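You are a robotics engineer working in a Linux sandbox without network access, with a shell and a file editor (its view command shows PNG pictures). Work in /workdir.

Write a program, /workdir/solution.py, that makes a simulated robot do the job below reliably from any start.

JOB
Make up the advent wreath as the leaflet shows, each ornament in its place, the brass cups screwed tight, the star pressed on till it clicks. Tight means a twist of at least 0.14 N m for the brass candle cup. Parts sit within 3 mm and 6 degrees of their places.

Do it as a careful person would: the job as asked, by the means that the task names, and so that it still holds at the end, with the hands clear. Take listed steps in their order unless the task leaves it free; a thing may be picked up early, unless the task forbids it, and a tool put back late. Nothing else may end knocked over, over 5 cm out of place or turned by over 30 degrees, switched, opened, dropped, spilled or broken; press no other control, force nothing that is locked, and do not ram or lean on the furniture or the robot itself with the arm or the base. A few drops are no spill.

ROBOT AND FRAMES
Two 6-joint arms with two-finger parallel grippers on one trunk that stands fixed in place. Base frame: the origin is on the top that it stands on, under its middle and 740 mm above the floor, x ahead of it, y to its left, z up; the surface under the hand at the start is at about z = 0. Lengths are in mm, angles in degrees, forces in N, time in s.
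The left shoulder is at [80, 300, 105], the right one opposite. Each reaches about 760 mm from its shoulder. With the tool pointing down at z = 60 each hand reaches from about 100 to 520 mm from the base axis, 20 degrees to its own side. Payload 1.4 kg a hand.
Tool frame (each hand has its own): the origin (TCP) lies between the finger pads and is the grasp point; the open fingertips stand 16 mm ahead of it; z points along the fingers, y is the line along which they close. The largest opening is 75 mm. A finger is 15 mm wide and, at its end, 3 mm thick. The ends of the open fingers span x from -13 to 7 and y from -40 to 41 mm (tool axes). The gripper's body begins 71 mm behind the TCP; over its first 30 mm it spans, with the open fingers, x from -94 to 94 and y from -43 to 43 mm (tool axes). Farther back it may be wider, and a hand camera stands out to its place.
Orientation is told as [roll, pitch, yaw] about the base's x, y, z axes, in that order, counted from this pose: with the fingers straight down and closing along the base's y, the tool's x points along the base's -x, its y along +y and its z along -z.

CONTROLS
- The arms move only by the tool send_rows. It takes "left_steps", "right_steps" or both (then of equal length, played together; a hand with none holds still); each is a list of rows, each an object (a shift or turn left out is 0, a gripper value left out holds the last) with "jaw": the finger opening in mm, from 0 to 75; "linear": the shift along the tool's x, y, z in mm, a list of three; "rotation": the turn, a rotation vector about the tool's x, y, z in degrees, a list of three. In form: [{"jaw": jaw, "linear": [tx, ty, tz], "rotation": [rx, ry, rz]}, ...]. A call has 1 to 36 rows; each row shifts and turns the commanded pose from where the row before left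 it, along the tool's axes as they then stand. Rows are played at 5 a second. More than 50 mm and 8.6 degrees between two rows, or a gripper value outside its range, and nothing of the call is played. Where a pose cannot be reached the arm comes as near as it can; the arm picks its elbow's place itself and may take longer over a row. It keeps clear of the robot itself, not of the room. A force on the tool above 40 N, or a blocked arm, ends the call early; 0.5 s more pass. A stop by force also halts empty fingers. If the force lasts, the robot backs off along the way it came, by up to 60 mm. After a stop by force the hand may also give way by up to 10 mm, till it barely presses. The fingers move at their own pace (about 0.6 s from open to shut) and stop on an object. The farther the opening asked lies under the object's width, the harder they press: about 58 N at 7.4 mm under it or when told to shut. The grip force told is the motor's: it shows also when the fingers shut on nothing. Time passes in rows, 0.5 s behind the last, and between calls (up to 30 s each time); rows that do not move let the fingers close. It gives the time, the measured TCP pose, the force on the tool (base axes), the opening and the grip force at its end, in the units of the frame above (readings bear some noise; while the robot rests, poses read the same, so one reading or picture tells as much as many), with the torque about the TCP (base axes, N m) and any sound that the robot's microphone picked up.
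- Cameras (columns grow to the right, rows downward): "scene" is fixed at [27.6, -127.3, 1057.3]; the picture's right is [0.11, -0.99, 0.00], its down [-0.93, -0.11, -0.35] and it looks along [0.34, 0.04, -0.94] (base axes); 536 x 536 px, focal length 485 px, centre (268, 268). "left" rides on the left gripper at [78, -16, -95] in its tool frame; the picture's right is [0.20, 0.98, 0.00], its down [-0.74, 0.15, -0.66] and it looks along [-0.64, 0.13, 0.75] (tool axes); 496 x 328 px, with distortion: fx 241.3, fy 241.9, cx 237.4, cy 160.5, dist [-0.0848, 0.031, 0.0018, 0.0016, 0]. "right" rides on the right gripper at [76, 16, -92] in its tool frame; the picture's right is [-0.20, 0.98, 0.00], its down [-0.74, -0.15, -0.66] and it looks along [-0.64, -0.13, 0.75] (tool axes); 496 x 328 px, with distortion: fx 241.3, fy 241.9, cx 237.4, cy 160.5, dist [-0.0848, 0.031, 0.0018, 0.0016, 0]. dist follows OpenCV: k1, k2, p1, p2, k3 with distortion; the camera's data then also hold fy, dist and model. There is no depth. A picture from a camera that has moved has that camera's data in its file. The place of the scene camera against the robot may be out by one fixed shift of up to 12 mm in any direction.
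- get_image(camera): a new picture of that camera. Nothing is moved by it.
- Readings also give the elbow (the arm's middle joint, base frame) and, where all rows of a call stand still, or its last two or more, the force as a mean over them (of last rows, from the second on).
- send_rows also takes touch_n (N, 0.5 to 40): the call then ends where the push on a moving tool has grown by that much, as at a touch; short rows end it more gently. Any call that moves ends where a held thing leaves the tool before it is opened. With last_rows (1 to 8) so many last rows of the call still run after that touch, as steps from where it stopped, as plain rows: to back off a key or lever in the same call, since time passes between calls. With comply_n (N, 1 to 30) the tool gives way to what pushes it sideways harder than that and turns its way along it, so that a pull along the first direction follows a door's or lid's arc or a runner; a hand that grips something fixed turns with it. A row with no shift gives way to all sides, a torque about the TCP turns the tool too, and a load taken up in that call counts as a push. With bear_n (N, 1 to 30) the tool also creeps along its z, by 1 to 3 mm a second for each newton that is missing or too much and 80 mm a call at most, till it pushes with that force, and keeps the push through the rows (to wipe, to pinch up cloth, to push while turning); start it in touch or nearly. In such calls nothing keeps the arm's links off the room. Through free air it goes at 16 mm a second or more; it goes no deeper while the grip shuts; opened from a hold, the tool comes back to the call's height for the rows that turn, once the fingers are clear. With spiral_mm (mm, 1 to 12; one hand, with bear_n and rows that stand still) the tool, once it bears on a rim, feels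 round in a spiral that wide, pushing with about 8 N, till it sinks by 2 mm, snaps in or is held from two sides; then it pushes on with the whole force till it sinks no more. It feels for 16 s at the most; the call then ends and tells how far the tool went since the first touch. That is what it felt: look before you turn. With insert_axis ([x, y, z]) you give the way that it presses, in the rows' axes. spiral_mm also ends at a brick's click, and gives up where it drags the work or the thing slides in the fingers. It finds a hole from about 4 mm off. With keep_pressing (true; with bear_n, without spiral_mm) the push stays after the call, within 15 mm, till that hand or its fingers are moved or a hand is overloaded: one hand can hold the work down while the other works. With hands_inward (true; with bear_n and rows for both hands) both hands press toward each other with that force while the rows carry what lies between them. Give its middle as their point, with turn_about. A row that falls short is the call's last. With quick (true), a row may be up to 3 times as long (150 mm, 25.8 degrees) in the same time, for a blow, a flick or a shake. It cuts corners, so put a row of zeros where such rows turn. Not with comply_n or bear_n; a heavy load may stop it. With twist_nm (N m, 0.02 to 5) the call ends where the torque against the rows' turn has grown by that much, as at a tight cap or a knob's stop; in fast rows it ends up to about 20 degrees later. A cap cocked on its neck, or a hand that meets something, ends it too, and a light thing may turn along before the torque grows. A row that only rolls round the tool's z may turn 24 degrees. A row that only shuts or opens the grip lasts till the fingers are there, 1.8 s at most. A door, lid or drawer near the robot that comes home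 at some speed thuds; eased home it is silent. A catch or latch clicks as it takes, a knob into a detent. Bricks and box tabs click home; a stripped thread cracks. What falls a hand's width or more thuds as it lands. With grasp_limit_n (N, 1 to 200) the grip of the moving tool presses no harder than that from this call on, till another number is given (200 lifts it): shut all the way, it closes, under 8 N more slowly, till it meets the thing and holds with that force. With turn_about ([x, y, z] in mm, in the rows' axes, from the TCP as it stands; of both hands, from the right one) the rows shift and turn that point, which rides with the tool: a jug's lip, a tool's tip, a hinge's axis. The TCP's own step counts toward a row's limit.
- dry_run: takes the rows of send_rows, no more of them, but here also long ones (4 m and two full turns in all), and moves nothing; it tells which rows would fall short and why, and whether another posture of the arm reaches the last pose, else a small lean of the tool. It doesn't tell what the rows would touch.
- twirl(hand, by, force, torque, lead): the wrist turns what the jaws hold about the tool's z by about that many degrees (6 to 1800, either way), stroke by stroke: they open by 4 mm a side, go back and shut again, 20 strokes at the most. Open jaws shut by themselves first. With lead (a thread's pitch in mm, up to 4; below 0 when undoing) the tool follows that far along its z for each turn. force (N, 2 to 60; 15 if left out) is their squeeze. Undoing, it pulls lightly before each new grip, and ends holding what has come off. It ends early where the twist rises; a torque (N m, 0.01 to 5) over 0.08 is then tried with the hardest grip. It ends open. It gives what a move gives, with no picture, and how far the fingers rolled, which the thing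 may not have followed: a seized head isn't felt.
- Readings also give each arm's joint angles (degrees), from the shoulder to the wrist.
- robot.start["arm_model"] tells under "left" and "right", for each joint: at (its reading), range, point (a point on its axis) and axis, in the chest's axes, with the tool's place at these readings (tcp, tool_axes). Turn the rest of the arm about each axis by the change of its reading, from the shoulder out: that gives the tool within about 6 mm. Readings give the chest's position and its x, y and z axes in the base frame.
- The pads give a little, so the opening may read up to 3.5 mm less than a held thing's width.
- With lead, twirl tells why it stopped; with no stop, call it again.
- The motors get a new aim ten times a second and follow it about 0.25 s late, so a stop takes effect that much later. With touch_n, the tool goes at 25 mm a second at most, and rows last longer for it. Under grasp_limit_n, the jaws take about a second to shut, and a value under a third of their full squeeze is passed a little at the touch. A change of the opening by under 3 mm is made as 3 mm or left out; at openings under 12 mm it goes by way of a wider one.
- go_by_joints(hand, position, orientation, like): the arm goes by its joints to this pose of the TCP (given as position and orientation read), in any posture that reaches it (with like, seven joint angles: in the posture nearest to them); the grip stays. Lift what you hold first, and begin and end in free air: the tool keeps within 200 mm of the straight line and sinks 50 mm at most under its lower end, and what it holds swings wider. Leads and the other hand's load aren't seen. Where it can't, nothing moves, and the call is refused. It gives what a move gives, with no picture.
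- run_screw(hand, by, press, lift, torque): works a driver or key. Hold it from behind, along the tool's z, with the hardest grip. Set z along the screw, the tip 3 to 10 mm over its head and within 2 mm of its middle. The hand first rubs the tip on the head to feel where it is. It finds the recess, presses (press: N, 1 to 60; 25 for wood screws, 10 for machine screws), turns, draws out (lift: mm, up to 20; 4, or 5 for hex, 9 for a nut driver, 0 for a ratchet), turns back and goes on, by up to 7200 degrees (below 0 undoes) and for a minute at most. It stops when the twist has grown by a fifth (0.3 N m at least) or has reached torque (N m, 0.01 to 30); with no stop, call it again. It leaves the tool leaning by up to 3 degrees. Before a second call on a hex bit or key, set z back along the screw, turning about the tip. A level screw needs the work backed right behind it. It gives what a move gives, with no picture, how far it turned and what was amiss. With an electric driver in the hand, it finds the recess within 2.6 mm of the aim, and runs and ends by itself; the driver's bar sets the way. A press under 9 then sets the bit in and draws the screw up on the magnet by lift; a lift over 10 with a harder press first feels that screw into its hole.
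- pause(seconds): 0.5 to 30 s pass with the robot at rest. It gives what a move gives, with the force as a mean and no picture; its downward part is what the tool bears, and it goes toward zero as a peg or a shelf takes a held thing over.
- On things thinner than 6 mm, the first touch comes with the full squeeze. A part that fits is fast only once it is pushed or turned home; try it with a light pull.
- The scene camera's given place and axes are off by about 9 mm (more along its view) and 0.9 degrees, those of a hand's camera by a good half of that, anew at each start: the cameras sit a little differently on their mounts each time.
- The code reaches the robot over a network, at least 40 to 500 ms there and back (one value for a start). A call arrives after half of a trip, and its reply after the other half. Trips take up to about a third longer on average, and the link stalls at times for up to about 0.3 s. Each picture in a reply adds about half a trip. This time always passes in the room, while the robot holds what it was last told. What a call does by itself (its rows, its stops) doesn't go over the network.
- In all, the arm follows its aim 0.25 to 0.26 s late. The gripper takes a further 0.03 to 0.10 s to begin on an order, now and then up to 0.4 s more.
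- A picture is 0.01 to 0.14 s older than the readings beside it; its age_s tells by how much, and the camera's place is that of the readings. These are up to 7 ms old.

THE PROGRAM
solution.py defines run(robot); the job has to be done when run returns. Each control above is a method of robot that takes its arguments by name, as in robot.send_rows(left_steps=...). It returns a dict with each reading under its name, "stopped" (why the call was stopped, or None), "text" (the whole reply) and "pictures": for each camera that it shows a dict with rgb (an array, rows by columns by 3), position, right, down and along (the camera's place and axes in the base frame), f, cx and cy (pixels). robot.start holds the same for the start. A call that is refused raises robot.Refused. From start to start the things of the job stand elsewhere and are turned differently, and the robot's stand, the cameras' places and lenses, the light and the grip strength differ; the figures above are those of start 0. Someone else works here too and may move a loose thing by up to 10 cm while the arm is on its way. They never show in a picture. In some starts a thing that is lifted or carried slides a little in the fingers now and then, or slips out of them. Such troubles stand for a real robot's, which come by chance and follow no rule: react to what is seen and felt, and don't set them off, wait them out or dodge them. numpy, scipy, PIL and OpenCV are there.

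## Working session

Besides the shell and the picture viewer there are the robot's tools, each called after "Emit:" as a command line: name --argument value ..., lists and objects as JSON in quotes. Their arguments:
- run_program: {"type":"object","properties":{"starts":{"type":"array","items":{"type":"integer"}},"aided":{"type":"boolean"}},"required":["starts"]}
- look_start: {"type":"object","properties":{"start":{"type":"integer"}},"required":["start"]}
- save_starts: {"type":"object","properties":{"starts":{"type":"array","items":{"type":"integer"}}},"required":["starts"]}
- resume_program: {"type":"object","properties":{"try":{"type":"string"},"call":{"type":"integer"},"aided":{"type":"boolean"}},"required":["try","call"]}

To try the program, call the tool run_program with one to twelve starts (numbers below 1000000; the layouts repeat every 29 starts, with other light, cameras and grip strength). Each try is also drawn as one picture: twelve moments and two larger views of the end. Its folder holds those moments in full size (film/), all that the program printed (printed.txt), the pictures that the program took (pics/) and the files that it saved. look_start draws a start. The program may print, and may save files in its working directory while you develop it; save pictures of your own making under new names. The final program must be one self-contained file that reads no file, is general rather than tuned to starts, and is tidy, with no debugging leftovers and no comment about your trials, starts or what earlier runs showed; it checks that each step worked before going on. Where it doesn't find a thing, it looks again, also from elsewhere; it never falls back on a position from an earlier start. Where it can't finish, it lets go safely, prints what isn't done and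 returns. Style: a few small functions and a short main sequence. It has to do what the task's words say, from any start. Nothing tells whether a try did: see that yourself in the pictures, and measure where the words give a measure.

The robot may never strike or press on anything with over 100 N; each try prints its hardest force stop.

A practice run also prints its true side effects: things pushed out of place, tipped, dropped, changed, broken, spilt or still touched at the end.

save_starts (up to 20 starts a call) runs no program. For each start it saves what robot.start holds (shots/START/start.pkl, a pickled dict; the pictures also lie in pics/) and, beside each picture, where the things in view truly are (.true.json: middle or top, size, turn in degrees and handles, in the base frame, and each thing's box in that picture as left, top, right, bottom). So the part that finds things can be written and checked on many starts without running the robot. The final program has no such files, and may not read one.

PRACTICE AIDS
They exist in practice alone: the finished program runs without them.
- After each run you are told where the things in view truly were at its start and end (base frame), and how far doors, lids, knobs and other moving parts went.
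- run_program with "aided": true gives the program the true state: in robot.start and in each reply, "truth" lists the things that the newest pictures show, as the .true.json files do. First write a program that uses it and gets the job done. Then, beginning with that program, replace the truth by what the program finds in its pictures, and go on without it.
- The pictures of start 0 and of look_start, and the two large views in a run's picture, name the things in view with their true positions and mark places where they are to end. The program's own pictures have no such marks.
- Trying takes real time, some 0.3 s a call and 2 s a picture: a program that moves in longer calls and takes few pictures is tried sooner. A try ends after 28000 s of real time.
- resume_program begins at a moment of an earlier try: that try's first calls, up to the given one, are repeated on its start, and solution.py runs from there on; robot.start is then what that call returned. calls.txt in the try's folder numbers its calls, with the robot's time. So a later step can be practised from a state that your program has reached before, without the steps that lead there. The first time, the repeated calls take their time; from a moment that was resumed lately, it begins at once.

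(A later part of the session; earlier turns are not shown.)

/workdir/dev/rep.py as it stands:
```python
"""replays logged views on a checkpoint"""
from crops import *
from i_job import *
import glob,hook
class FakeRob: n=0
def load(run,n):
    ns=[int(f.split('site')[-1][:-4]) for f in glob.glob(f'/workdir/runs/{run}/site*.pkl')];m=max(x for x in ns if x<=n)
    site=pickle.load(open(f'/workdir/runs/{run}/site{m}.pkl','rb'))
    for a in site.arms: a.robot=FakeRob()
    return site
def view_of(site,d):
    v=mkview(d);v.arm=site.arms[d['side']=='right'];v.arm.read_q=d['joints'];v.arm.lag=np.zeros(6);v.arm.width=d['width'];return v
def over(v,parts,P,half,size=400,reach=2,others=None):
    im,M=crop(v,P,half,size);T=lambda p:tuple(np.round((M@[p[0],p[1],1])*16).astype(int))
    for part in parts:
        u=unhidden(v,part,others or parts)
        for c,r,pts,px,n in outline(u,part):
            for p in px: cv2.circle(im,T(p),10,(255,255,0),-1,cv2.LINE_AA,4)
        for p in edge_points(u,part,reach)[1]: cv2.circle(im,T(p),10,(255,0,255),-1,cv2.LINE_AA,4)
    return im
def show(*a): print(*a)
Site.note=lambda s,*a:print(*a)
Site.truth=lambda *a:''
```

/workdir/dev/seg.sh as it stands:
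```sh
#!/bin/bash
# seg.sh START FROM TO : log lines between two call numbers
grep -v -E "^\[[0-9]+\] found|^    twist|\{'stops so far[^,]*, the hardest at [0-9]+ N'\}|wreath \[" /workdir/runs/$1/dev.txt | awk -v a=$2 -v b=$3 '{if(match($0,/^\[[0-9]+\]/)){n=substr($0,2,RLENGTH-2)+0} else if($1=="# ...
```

```bash
cd /workdir; cat src/g_find.py src/c_wreath.py; cat dev/hook.py dev/mk.py dev/sum.sh dev/sg.sh
```

```text
from f_site import *
# ---------------------------------------------------------------- finding the things


def find_board(site, views, sign):
    """The board on one side of the wreath: a rectangle darker and bluer than the table."""
    x, y = np.mgrid[-190:230:2, 90:510:2]
    ground = np.stack([x, y * sign, 0 * x], -1) + site.middle + 8 * UP
    layers = []
    for view in views:
        masks, pixels = colour_masks(view), view.project(ground)
        rgb = np.log(sample(view.rgb, pixels) * view.balance + 0.01)
        plain = view.sees(pixels, 2) & (sample(masks["plain"].view(np.uint8), pixels) > 0)
        layers.append(np.ma.array(np.minimum(rgb @ [2.5, 0.5, -2], -0.3), mask=~plain))
    shade = np.ma.median(np.ma.stack(layers), axis=0)
    shade = shade.filled(np.ma.median(shade)).astype(np.float32)
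    best = -np.inf
    offsets = np.stack(np.mgrid[-140:141:2, -140:141:2], -1)
    for yaw in np.arange(-30, 30.1, 1.5):
        out = (abs((offsets * [1, sign]) @ spin(2, yaw)[:2, :2]) - [85, 110]).max(-1)
        frame = np.where(abs(out) < 8, np.sign(out), 0)
        frame[frame < 0] *= (frame > 0).sum() / (frame < 0).sum()
        match = cv2.filter2D(shade, -1, frame.astype(np.float32))[40:-40, 50:-50]
        if match.max() > best:
            i, j = np.unravel_index(match.argmax(), match.shape)
            best, pose = match.max(), (ground[i + 40, j + 50] * [1, 1, 0], spin(2, yaw))
    return Part("candle board" if sign > 0 else "trimmings board", pose)


def true_up(board, views, parts):
    """Moves a board onto the holes that show in it and the parts that stand in them."""
    marks = [(view, find_marks(view.rgb)) for view in views]
    points = np.vstack([view.on_level(found[:, :2], 26)[found[:, 2] < 0.25] for view, found in marks if len(found)]
                       + [part.pose[0] for part in parts if part.floor == 26] * 3 + [np.zeros((0, 3))])
    holes, prior = BOARD_HOLES[board.kind], near_pose(board.pose, [6, 6, 0.01], 0.01, 3)
    for reach in (15, 10, 5, 3):
        apart = norm((points[:, None] - put(board.pose, holes))[..., :2])
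        near, own = apart.min(1) < reach, holes[apart.argmin(1)]
        board.pose, = refine(lambda at: np.r_[(put(at, own) - points)[near, :2].ravel() * 2 / reach, prior(at)],
                             [board.pose], [board.pose[0]])


def colour_votes(views, cells, colours):
    """For each colour, the points above the cells that show it in several views and the ground in hardly any."""
    low, high = cells.min(0) - 18, cells.max(0) + 18
    grid = np.stack(np.meshgrid(np.arange(low[0], high[0], 5), np.arange(low[1], high[1], 5), np.arange(5, 105, 7.),
                                indexing="ij"), -1)
    votes = {colour: np.zeros(grid.shape[:-1], np.float32) for colour in [*colours, "plain"]}
    for view in views:
        pixels = view.project(grid)
        seen = view.sees(pixels)
        column, row = pixels[seen].round().astype(int).T
        masks = colour_masks(view)
        masks = masks | {"plain": masks["plain"] & ~grown(masks["cone"], 8)}
        for colour, count in votes.items():
            count[seen] += masks[colour][row, column]
    return grid, {colour: np.where((votes[colour] >= 2) & (votes[colour] >= 3 * votes["plain"]), votes[colour], 0)
                  for colour in colours}


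def best_views(views, point, count=5):
    showing = [view for view in views if view.sees(view.project(point), 10)]
    return sorted(showing, key=lambda view: norm(view.pose[0] - point))[:count]


def resting(kind, tilt, heading, point, level):
    """A part at rest on a level, with its core over a point."""
    R = spin(2, heading) @ spin(0, tilt)
    return Part(kind, (np.r_[(point - R[:, 2] * KINDS[kind].core)[:2], level - lowest(Part(kind, (0 * UP, R)))], R))


def guesses(site, kind, point):
    """The ways in which a part can stand or lie at a point."""
    level = site.level(point)
    out = [resting(kind, tilt, heading, point, level) for tilt in KINDS[kind].tilts
           for heading in (range(0, 360, 15) if tilt % 180 or kind == "star" else [0])]
    if level > 20 and kind not in ("cup", "star"):
        out.append(Part(kind, (np.r_[point[:2], level - 18], LEVEL), level))
    return out


def settled(views, guess, shift=(8, 8, 4), reaches=REACHES):
    """A resting part fitted to the views. What stands nearly upright stands upright."""
    core = KINDS[guess.kind].core
    stands = guess.tilt < 1 and guess.kind != "cup"
    part = fit_part(views, guess, near_pose(guess.pose, shift, *((0.5, 30) if stands else (12, 4)), core), reaches)
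    if part.tilt < 9:
        R = swing(part.pose[1][:, 2], UP) @ part.pose[1]
        part.pose = part.core - core * UP, R
    return part


def star_turns(star):
    """The five poses in which the star's points look the same."""
    middle = put(star.pose, 18 * UP)
    turns = [star.pose[1] @ spin(1, 72. * k) for k in range(5)]
    return [star.at((middle - 18 * R[:, 2], R)) for R in turns]


def sunk(site, part):
    """How deep a part reaches into the table, the wreath's base or a board's plate."""
    corners = put(part.pose, np.vstack([points for _, points, _ in part.shape]))
    return -clearance(np.c_[corners, 0 * corners[:, 0]], np.array(site.ground()))


def adrift(site, part):
    """How far a part floats above, or is sunk in, what it would rest on."""
    if part.floor > 0:
        return abs(lowest(part) - part.floor + 18)
    return max(sunk(site, part), lowest(part) - site.level(part.core))


def identify(site, views, kinds, point, known):
    """The part, of one of these kinds, that best explains what the views show at a point beside the known parts."""
    def rank(parts):
        for part in parts:
            part.score = likeness(views, part) - max(adrift(site, part) - 3, 0) / 40
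        return sorted(parts, key=lambda part: -part.score)

    views = [unhidden(view, Part(kinds[0], (point - KINDS[kinds[0]].core * UP, LEVEL)), known)
             for view in best_views(views, point)]
    tried = [guess for kind in kinds for guess in rank(guesses(site, kind, point))[:2]]
    tried += [guess for kind in kinds for guess in guesses(site, kind, point) if guess.tilt < 1 and kind != "star"]
    part = rank([settled(views, guess) for guess in tried])[0]
    if part.kind == "star" and part.tilt > 9:
        part = rank([settled(views, guess, 3, (3, 2, 1.5)) for guess in star_turns(part)])[0]
    return part


def densest(points, weights):
    tree = KDTree(points)
    point = points[np.argmax([weights[near].sum() for near in tree.query_ball_point(points, 13)])]
    for _ in range(3):
        near = tree.query_ball_point(point, 22)
        point = np.average(points[near], axis=0, weights=weights[near])
    return point


def find_parts(site, views, cells):
    """Adds the parts that show above the cells and are not yet known."""
    grid, votes = colour_votes(views, cells, dict.fromkeys(kind.colour for kind in KINDS.values()))
    ruled_out = (norm((grid - site.wreath[0])[..., :2]) < WREATH_RADIUS + 12) & (grid[..., 2] < WREATH_TOP + 6)
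    ruled_out |= norm(grid - put(site.wreath, BOW)) < 32
    ruled_out |= clearance(np.concatenate([grid, 0 * grid[..., :1]], -1)[..., None, :], np.array(site.room())) < 5
    for colour, weight in votes.items():
        points, weight = grid[(weight > 0) & ~ruled_out], weight[(weight > 0) & ~ruled_out]
        kinds = [kind for kind in KINDS if KINDS[kind].colour == colour]
        for _ in range(sum(KINDS[kind].count for kind in kinds) + 3):
            keep = np.ones(len(points), bool)
            for known in site.parts:
                keep &= clearance(np.c_[points, 0 * weight][:, None], np.array(part_solids(known))) > 8
            points, weight = points[keep], weight[keep]
            if weight.sum() < 15:
                break
            point = densest(points, weight)
            part = identify(site, views, kinds, point, site.parts)
            if part.score > 0.3: site.note("found", colour, point, part.kind, round(part.score, 2), part.pose[0], round(part.tilt))  #DEV
            if part.score > 0.5:
                site.parts.append(part)
            points, weight = points[norm(points - point) > 18], weight[norm(points - point) > 18]


def take_stock(site, arm, views, cells):
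    """Adds what one arm's views show of the board and the parts on its side. Of surplus parts, the likeliest stay."""
    if len(site.boards) < 2:
        site.boards.append(find_board(site, views, arm.sign))
    known = len(site.parts)
    find_parts(site, views, cells)
    true_up(site.boards[arm.sign < 0], views, site.parts)
    for part in site.parts[known:]:
        part.pose = settled([unhidden(view, part, site.parts) for view in best_views(views, part.core)], part).pose
        part.pose = shifted(part.pose, np.clip(sunk(site, part), 0, 4) * UP)
    site.parts.sort(key=lambda part: (part.seat is None, -part.score))
    site.parts = [part for i, part in enumerate(site.parts)
                  if sum(other.kind == part.kind for other in site.parts[:i]) < KINDS[part.kind].count]


def survey(site):
    """Finds all parts that are not on the wreath. While some are missing, it looks again from elsewhere."""
    site.parts = [part for part in site.parts if part.seat is not None]
    site.unseen = True
    cells, views = table_cells(site, 35), {arm: [] for arm in site.arms}
    for inner, nearest in ((120, 110), (-60, 0), (-60, 0)):
        for arm in site.arms:
            own = cells[((cells - site.middle)[:, 1] * arm.sign > inner) & (cells[:, 0] > nearest)]
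            if site.missing():
                views[arm] += survey_views(site, arm, own, 7)
                take_stock(site, arm, views[arm], own)
    site.unseen = False
from b_arm import *
# ---------------------------------------------------------------- the wreath as a landmark

WREATH_TOP, WREATH_RADIUS, PITCH_RADIUS, STUD_HEIGHT = 34., 116., 74., 7.
IS_STUD = np.array([0, 1, 0, 1, 0, 1, 0, 1, 0])
SEATS = np.vstack([spin(2, 45. * np.arange(8)) @ [PITCH_RADIUS, 0, 0], [0, 0, 0]])   # 0 is opposite the bow
MARKS = SEATS + np.outer(IS_STUD, UP) * STUD_HEIGHT / 2
BOW = np.array([-122., 0., -12.])
FINGERTIPS = np.array([[4.3, -39., 15.1], [4.3, 39., 15.1]])   # apexes of the open fingers in the pictures
USUAL_FLEX = np.array([0, 0.6, 0.6, 2.5, 8, 0])   # degrees per metre of lever
# How far an arm may differ from its drawing: joint offsets, flex, camera place and turn, base place and tilt.
SPREADS = np.r_[1, 1, 1.2, 3, 3, 3, 0.1, 0.6, 2, 2, 1.8, 3, 5, 5, 6, 0.4, 0.4, 0.4, 9, 4, 3, 0.4, 0.35]


def wreath_pose(x, y, yaw):
    return np.array([x, y, WREATH_TOP]), spin(2, yaw)


def find_marks(rgb):
    """Small dark holes and brass studs on a bright ground, as rows of column, row, brassiness."""
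    blue = cv2.GaussianBlur(rgb[..., 2].astype(np.float32), (0, 0), 0.6)
    ground = cv2.morphologyEx(blue, cv2.MORPH_CLOSE, cv2.getStructuringElement(cv2.MORPH_ELLIPSE, (35, 35)))
    count, labels, stats, _ = cv2.connectedComponentsWithStats((blue < 0.6 * ground).astype(np.uint8))
    marks = []
    for i in range(1, count):
        x, y, w, h, area = stats[i]
        inside = min(x, y, rgb.shape[1] - x - w, rgb.shape[0] - y - h) >= 4
        if not (inside and 6 <= area <= 900 and area > 0.5 * w * h and max(w, h) < 4.5 * min(w, h)):
            continue
        box = np.s_[y - 4:y + h + 4, x - 4:x + w + 4]
        spot = labels[box] == i
        near = ndimage.binary_dilation(spot, iterations=2)
        ring = ndimage.binary_dilation(spot, iterations=4) & ~near
        dim, bright = np.percentile(blue[box][ring], [5, 50])
        if dim < 0.75 * bright or bright < 70:
            continue
        weight = np.clip((0.9 * bright - blue[box]) / max(0.9 * bright - np.median(blue[box][spot]), 1), 0, 1) * near
        weight[ndimage.binary_erosion(ndimage.binary_fill_holes(spot))] = 1
        row, column = ndimage.center_of_mass(weight + 1e-6 * spot)
        tint = rgb[box][spot].mean(0) / rgb[box][ring].mean(0)
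        marks.append((column + x - 4, row + y - 4, np.clip(tint[0] / tint[2] - 1, 0, 0.6)))
    return np.array(marks, float).reshape(-1, 3)


def match_marks(view, yaw, leeway):
    """Finds the pattern of holes and studs anywhere in a view. Gives its rough x, y and yaw, or None."""
    marks = find_marks(view.rgb)
    points = view.on_level(marks[:, :2], WREATH_TOP + 1) if len(marks) else np.zeros((0, 3))
    near = norm(points - view.pose[0]) < 600
    marks, seen = marks[near], points[near, 0] + 1j * points[near, 1]
    model = (MARKS[:, 0] + 1j * MARKS[:, 1]) * np.exp(1j * np.radians(yaw))
    best, found = 5.4, None
    for (i, j), (a, b) in itertools.product(itertools.combinations(range(len(seen)), 2), itertools.permutations(range(9), 2)):
        factor = (model[a] - model[b]) / (seen[i] - seen[j])
        if not (0.7 < abs(factor) < 1.4 and abs(cmath.phase(factor)) <= np.radians(leeway)):
            continue
        miss = abs(((seen - seen[i]) * factor + model[a])[:, None] - model)
        ids = np.flatnonzero(miss.min(0) < 14)
        matched = marks[miss.argmin(0)[ids]]
        score = (1 - (miss.min(0)[ids] / 14) ** 2).sum() + 2 * (matched[:, 2] - matched[:, 2].mean()) @ IS_STUD[ids]
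        if score > best and len(ids) > 4:
            middle = seen[i] - model[a] / factor
            best, found = score, (middle.real, middle.imag, yaw - np.angle(factor, deg=True))
            view.marks = ids, matched[:, :2]
    return found


def find_fingertips(views):
    """Pixels of the two open fingertips, from the dark shape that all views share."""
    grey = np.percentile([cv2.cvtColor(v.rgb, cv2.COLOR_RGB2GRAY) for v in views], 80, axis=0).astype(np.float32)
    view, mount = views[0], views[0].arm.mount
    pixels = view.project(FINGERTIPS, mount)
    tips = []
    for (u, v), ahead in zip(pixels.astype(int), unit(view.project(FINGERTIPS + UP, mount) - pixels)):
        patch = cv2.resize(grey[v - 32:v + 40, u - 36:u + 36], None, fx=4, fy=4, interpolation=cv2.INTER_CUBIC)
        labels, _ = ndimage.label(patch < np.percentile(patch, [4, 70]).mean())
        finger = np.argwhere(labels == np.bincount(labels[-1], minlength=2)[1:].argmax() + 1)[:, ::-1]
        finger = (finger + 0.5) / 4 - 0.5 + [u - 36, v - 32]
        tips.append(finger[finger @ ahead > (finger @ ahead).max() - 3].mean(0))
    return np.array(tips)


def calibrate(arms, views, guess):
    """Fits the arms' bases, joint offsets, flex and camera mounts, and the wreath, to the marks seen. Gives x, y, yaw."""
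    seen, weights = np.zeros((len(views), 9, 2)), np.zeros((len(views), 9, 1))
    for i, (ids, pixels) in enumerate(view.marks for view in views):
        seen[i, ids], weights[i, ids] = pixels, 1 / 0.25
    joints = np.array([view.joints for view in views])
    bends = levers(joints)
    groups = [[i for i, view in enumerate(views) if view.arm is arm] for arm in arms]
    cuts = [3, 3 + len(SPREADS) * len(arms)]

    def model(arm, own):
        place, axes = nominal_mount(arm.sign)
        base = arm.read_base[0] + own[18:21], turn([own[21] + 0.28 * arm.sign, own[22] - 0.87, 0])
        return own[:6], own[6:12] + USUAL_FLEX, (place + own[12:15], turn(own[15:18]) @ axes), base

    def misses(x):
        wreath, owns, play = (a.reshape(-1, n) for a, n in zip(np.split(x, cuts), (3, len(SPREADS), 3)))
        points = put(wreath_pose(*wreath[0]), MARKS)
        out = [play / 0.6, owns / SPREADS]
        for arm, own, group in zip(arms, owns, groups):
            offsets, flex, mount, base = model(arm, own)
            cameras = shifted(compose(forward(base, (joints + offsets + flex * bends)[group]), mount), play[group])
            out.append((views[group[0]].project(points, cameras) - seen[group]) * weights[group])
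            if arm.tips is not None:
                out.append((views[group[0]].project(FINGERTIPS, mount) - arm.tips) / 0.5)
        return np.concatenate([part.ravel() for part in out])

    x = np.r_[guess, np.zeros(len(SPREADS) * len(arms) + 3 * len(views))]
    for slack in (99, 99, 30, 10, 4, 3, 3, 3):
        now = misses(x)
        trust = 1 / np.hypot(1, now / slack)
        slopes = np.stack([misses(x + step) - now for step in np.eye(len(x)) * 0.001], 1) * trust[:, None] / 0.001
        x -= np.linalg.solve(slopes.T @ slopes + 1e-6 * np.eye(len(x)), slopes.T @ (now * trust))
    for arm, own in zip(arms, x[3:cuts[1]].reshape(len(arms), -1)):
        arm.offsets, arm.flex, arm.mount, arm.base = model(arm, own)
    for view in views:
        view.pose = compose(forward(view.arm.base, view.joints + view.arm.error(view.joints)), view.arm.mount)
    calibrate.rms = np.sqrt(np.mean(misses(x) ** 2))  #DEV
    return x[:3]


def viewing_pose(arm, target, yaw, lean, side, distance):
    """The tool pose (or a stack) that shows a point in the part of the picture clear of the fingers."""
    sight = np.multiply.outer(distance, unit([-0.42, 0.1 * arm.sign, 0.9]))
    return compose((target, tool_axes(yaw, lean, side)), (-sight - arm.mount[0], LEVEL))
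"""development logging: wraps the robot, records calls and views"""
import sys,pickle,numpy as np,time
sys.path.insert(0,'/workdir/src')
np.set_printoptions(precision=2,suppress=True,linewidth=220)
LOGF=None
def say(*a):
    global LOGF
    if LOGF is None: LOGF=open('dev.txt','w')
    print(*a,file=LOGF,flush=True)
class Rob:
    def __init__(s,robot): s._r=robot;s.start=robot.start;s.Refused=robot.Refused;s.n=0;s.truth={};s.last=[];s.note(robot.start);s.f=open('calls.pkl','wb');s.verbose=False
    def note(s,r):
        if 'truth' in r:
            s.all=r['truth']
            if r.get('pictures'): s.last=s.last[-8:]+[s.all]
            for t in r['truth']: s.truth[t['name']]=t
        if 'clock' in r: s.clock=r['clock']
    def __getattr__(s,name):
        if name=='all': raise AttributeError(name)
        def call(**k):
            r=getattr(s._r,name)(**k);s.n+=name!='dry_run';s.note(r)
            pickle.dump((s.n,name,k,{a:b for a,b in r.items() if a!='pictures'}),s.f);s.f.flush()
            if name!='get_image':
                ex={a:b for a,b in r.items() if not a.startswith(('left_','right_','chest','left joints','right joints')) and a not in('text','pictures','truth','clock') and b is not None}
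                if ex and 'torque grew' not in str(ex) or s.verbose:
                    side=k.get('hand') or ('left' if 'left_steps' in k else 'right')
                    say('   #',s.n,side,'f',r.get(side+'_ft_force'),'t',r.get(side+'_ft_torque'),'w',r.get(side+'_grip_width'),str(ex)[:110])
            return r
        return call
    def find(s,word): return [t for t in s.all if word in t['name']]
VF=None
def keep(view,rob,tag=''):
    global VF
    if VF is None: VF=open('views.pkl','wb')
    pickle.dump(dict(n=rob.n,tag=tag,side=view.arm.side,rgb=view.rgb,pose=view.pose,joints=view.joints,width=view.width,mount=view.arm.mount,tool=view.arm.pose,focal=view.focal,middle=view.middle,dist=view.dist,truth=getattr(rob,'all',None)),VF);VF.flush()
def loadall(f):
    o=[]
    with open(f,'rb') as h:
        while True:
            try:o.append(pickle.load(h))
            except Exception:return o
NAMES={'cup':'brass candle cup','candle':'red advent candle','fir':'tall wooden fir','blue':'blue bauble pick','gold':'gold bauble pick','cone':'pine cone pick','rose':'pink rose pick','star':'tree star'}
MID=dict(cup=15,candle=50,fir=57,star=18,blue=28,gold=28,cone=31,rose=24.5)
def truth(site,part,foot=None):
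    """true place (aided): measured minus true, and wreath motion"""
    rob=site.arms[0].robot
    if not hasattr(rob,'all'): return ''
    W=rob.truth.get('wreath base')
    if W is None: return ''
    a=np.radians(W['yaw']+90);c=np.array(W['centre'],float)+[8.7*np.cos(a),8.7*np.sin(a),0]
    if not hasattr(site,'w0'): site.w0=c,W['yaw'],np.r_[site.middle[:2]-c[:2],0]
    m=part.pose[0]+part.pose[1][:,2]*MID[part.kind];ts=[t for t in rob.all if t['name']==NAMES[part.kind]]
    d=c-site.w0[0];ws=' WREATH %s %s'%(d[:2].round(),W['yaw']-site.w0[1]) if np.linalg.norm(d)>1.5 or abs(W['yaw']-site.w0[1])>1 else ''
    if not ts: return '| unseen'+ws
    t=min(ts,key=lambda t:np.linalg.norm(t['centre']+site.w0[2]-m))
    return '| err %s tilt %s foot %s yaw %s'%((m-t['centre']-site.w0[2]).round(),t.get('tilt'),t['foot_top_z'][0],t['yaw'])+ws
def checkpoint(site):
    rob=site.arms[0].robot;keepers=[(a.robot,a.reply,a.blind.masks) for a in site.arms]
    for a in site.arms: a.robot=a.reply=a.blind.masks=None
    pickle.dump(site,open(f'site{rob.n}.pkl','wb'))
    for a,k in zip(site.arms,keepers): a.robot,a.reply,a.blind.masks=k
    say('checkpoint',rob.n,'clock',rob.clock,'cpu %.0f'%time.process_time())
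def restore(robot,run,n):
    import glob
    site=pickle.load(open(glob.glob(f'/workdir/runs/{run}*/site{n}.pkl')[0],'rb'));rob=Rob(robot);rob.n=n
    for a in site.arms: a.robot=rob;a.reply=robot.start
    for p in site.parts: p.turned=getattr(p,'turned',0)
    return site
def verdict(rob):
    """true final state, from all that was seen in the last views (aided)"""
    if not hasattr(rob,'all'): return
    T={}
    for ts in rob.last[-6:]:
        for t in ts: T[t['name'],tuple(np.round(np.array(t['centre'])/6))]=t
    W=[t for t in T.values() if t['name']=='wreath base']
    if not W: return say('VERDICT no wreath')
    W=W[0];a=np.radians(W['yaw']+90);c=np.array(W['centre'][:2])+8.7*np.array([np.cos(a),np.sin(a)]);bad=[]
    for k,seat,z in [('cup',s,34) for s in(1,3,5,7)]+[('candle',s,45) for s in(1,3,5,7)]+[('fir',8,16.5),('star',8,122),('blue',2,16.5),('cone',0,16.5),('rose',4,16.5),('gold',6,16.5)]:
        p=c+(74*np.array([np.cos(a+seat*np.pi/4),np.sin(a+seat*np.pi/4)]) if seat<8 else 0);ts=[t for t in T.values() if t['name']==NAMES[k]]
        t=min(ts,key=lambda t:np.linalg.norm(t['centre'][:2]-p)) if ts else None
        if t is None: bad.append(f'{k}{seat} unseen');continue
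        d=np.linalg.norm(t['centre'][:2]-p);y=(t['yaw']-W['yaw']+90)%180-90
        if d>2.7 or abs(t['foot_top_z'][0]-z)>.6 or t.get('tilt',0)>3 or k=='star' and abs(y)>3: bad.append(f"{k}{seat} off {d:.0f} z {t['foot_top_z'][0]} tilt {t.get('tilt')} yaw {y}")
    say('VERDICT',bad or 'OK','clock',rob.clock,'cpu %.0f'%time.process_time())
"""writes the development stub, with a frozen copy of the sources: mk.py [RUN CALL]"""
import sys
body="i_job.run(rob:=Rob(robot))"
if len(sys.argv)>2: body=f"site=restore(robot,'{sys.argv[1]}',{sys.argv[2]});rob=site.arms[0].robot;i_job.work(site)"
open('/workdir/solution.py','w').write(f"""import sys;sys.path.insert(0,'/workdir/dev')
from hook import *
import i_job,traceback
def run(robot):
    try: {body}
    except Exception: say(traceback.format_exc())
    verdict(rob)
""")
#!/bin/bash
for d in $(ls -d /workdir/runs/$1* | sort -t t -k3 -n); do echo "=== $(basename $d) $(grep learnt $d/dev.txt | sed 's/.*\] //')"; grep -E "TROUBLE|VERDICT|Error|SLIP|no watch|stopped|heard|WREATH" $d/dev.txt | grep -v "'snap'" | sed -E 's/ f \[[^]]*\] t \[[^]]*\]//; s/TROUBLE//; s/.*(WREATH.*)/\1/' | uniq | cut -c1-${W:-120}; done
#!/bin/bash
W=300 /workdir/dev/seg.sh $1 $2 $3 | sed -E 's/held \[[^]]*\] fix \[[^]]*\]( \[[^]]*\.[^]]*\])?//; s/([0-9]\.[0-9])[0-9]+/\1/g; s/ yaw.*//; s/stopped in row//' | grep -v -E "stands (fir|star)|askew|checkpoint" | cut -c1-${C:-125}
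```

```bash
cd /workdir; cp -r src /tmp/src_032; cat dev/pl1.py; cat dev/ed.py; C=150 dev/sg.sh 032_start1 0 2000 | grep -n -B6 -A6 "36.5" | head -60
```

```text
"""plans all steps on a first checkpoint: pl1.py RUN starts"""
from rep import *
import time
def first(run):
    n=min(int(f.split('site')[-1][:-4]) for f in glob.glob(f'/workdir/runs/{run}/site*.pkl'));s=load(run,n)
    for a in s.arms: a.mishaps=[]
    return s
if __name__=='__main__':
  for n in eval(sys.argv[2]):
    s=first(f'{sys.argv[1]}_start{n}');o=[];t=time.time()
    for kind,seat in STEPS:
        loose=[p for p in s.parts if p.kind==kind and p.seat is None];goal=seated(s,kind,seat)
        if not loose: o.append(kind+' none');continue
        try:
            way,place=plan_way(s,loose,goal);part=way.part
            o.append('%s%s %.0f/%.0f%s'%(kind[:2],way.arm.side[0],way.spare,np.degrees(np.arctan2(-way.hold[1][2,0],-way.hold[1][2,2])),'' if place is goal else '*'))
        except Trouble as e: o.append(kind+' FAIL');part=loose[0]
        part.pose,part.floor,part.seat=goal.pose,goal.floor,seat
        if kind=='cup':
            Site.note=lambda s,*a:o.append('s%d'%a[-1]);longest_stroke(s,part)
        if kind=='star':
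            Site.note=lambda s,*a:o.append('p%.0f'%a[2]);star_hold(s,part)
    print(n,*o,'%.0fs'%(time.time()-t),flush=True)
def sub(f,a,b,n=1):
    f='/workdir/src/'+f;s=open(f).read();assert a in s,(f,a);open(f,'w').write(s.replace(a,b,n))
def cut(f,a,b,new):
    """replace from marker a up to (not including) marker b"""
    f='/workdir/src/'+f;s=open(f).read();i=s.index(a);j=s.index(b,i+1) if b else len(s);open(f,'w').write(s[:i]+new+s[j:])
10-[103] obs [-0.2 -1.9 3.2] tilt 3.1  [3, 3] like 1.0 | err [-0. -1. 0.] tilt 3 foot 40.0
11-[106] obs [-0.7 -1.4 14.9 ] tilt 1.2  [3, 4] like 0.9 | err [-1. -1. -0.] tilt 3 foot 51.0
12-[113] obs [ 1.2 -0.7 -0.3] tilt 1.9  [3, 4] like 1.0 | err [-1. -1. -0.] tilt 0 foot 38.0
13-[118] stands cup 7 [ 0.5 -0.7 0.4 ] tilt 1.8 fix 1.7 like 1.0 | err [-1. -1. 0.] tilt 0 foot 38.0
14-[119] screw right 20.0 162
15-[122] stands cup 7 [ 0.2 -0.2 1.1] tilt 0.5 fix 1.0 like 0.9 | err [-1. -1. 1.] tilt 0 foot 38.0
16:[124] TROUBLE [('cup', 7)] the fingers closed to 36.5 mm instead of 26
17-[146] stands cup 7 [ 0.1 0.0 -0.1] tilt 0.1 fix 0.1 like 0.9 | err [-1. -1. -0.] tilt 0 foot 38.0
18-[176] screw right 20.0 156
19-[178] stands cup 7 [0.1 0.1 0.8] tilt 0.5 fix 0.8 like 0.9 | err [-1. -1. 1.] tilt 0 foot 38.0
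20:[180] TROUBLE [('cup', 7)] the fingers closed to 36.5 mm instead of 26
21-[202] stands cup 7 [ 0.1 -0. 0.0] tilt 0.7 fix 0.4 like 0.9 | err [-1. -1. 0.] tilt 0 foot 38.0
22-[232] screw right 15.0 138
23-[234] stands cup 7 [0.2 0.1 0.7] tilt 0.2 fix 0.6 like 1.0 | err [-1. -1. 1.] tilt 0 foot 38.0
24-[237] stroke 138 [ 0.6 -1.5 -4.4] 0.1 [-4.4, -3.9, 0.6] False | err [-1. -1. 1.] tilt 0 foot 38.0
25-[306] stroke 1452 [ 1.6 0.6 -3.5] 0.3 [-3.4, -4.8, -0.7] True | err [-1. -1. 5.] tilt 0 foot 34.0
26-[310] stands cup 7 [ 0.1 0.2 -3.1 ] tilt 1.9 fix 0.9 like 0.9 | err [-2. -1. 1.] tilt 0 foot 34.0
```

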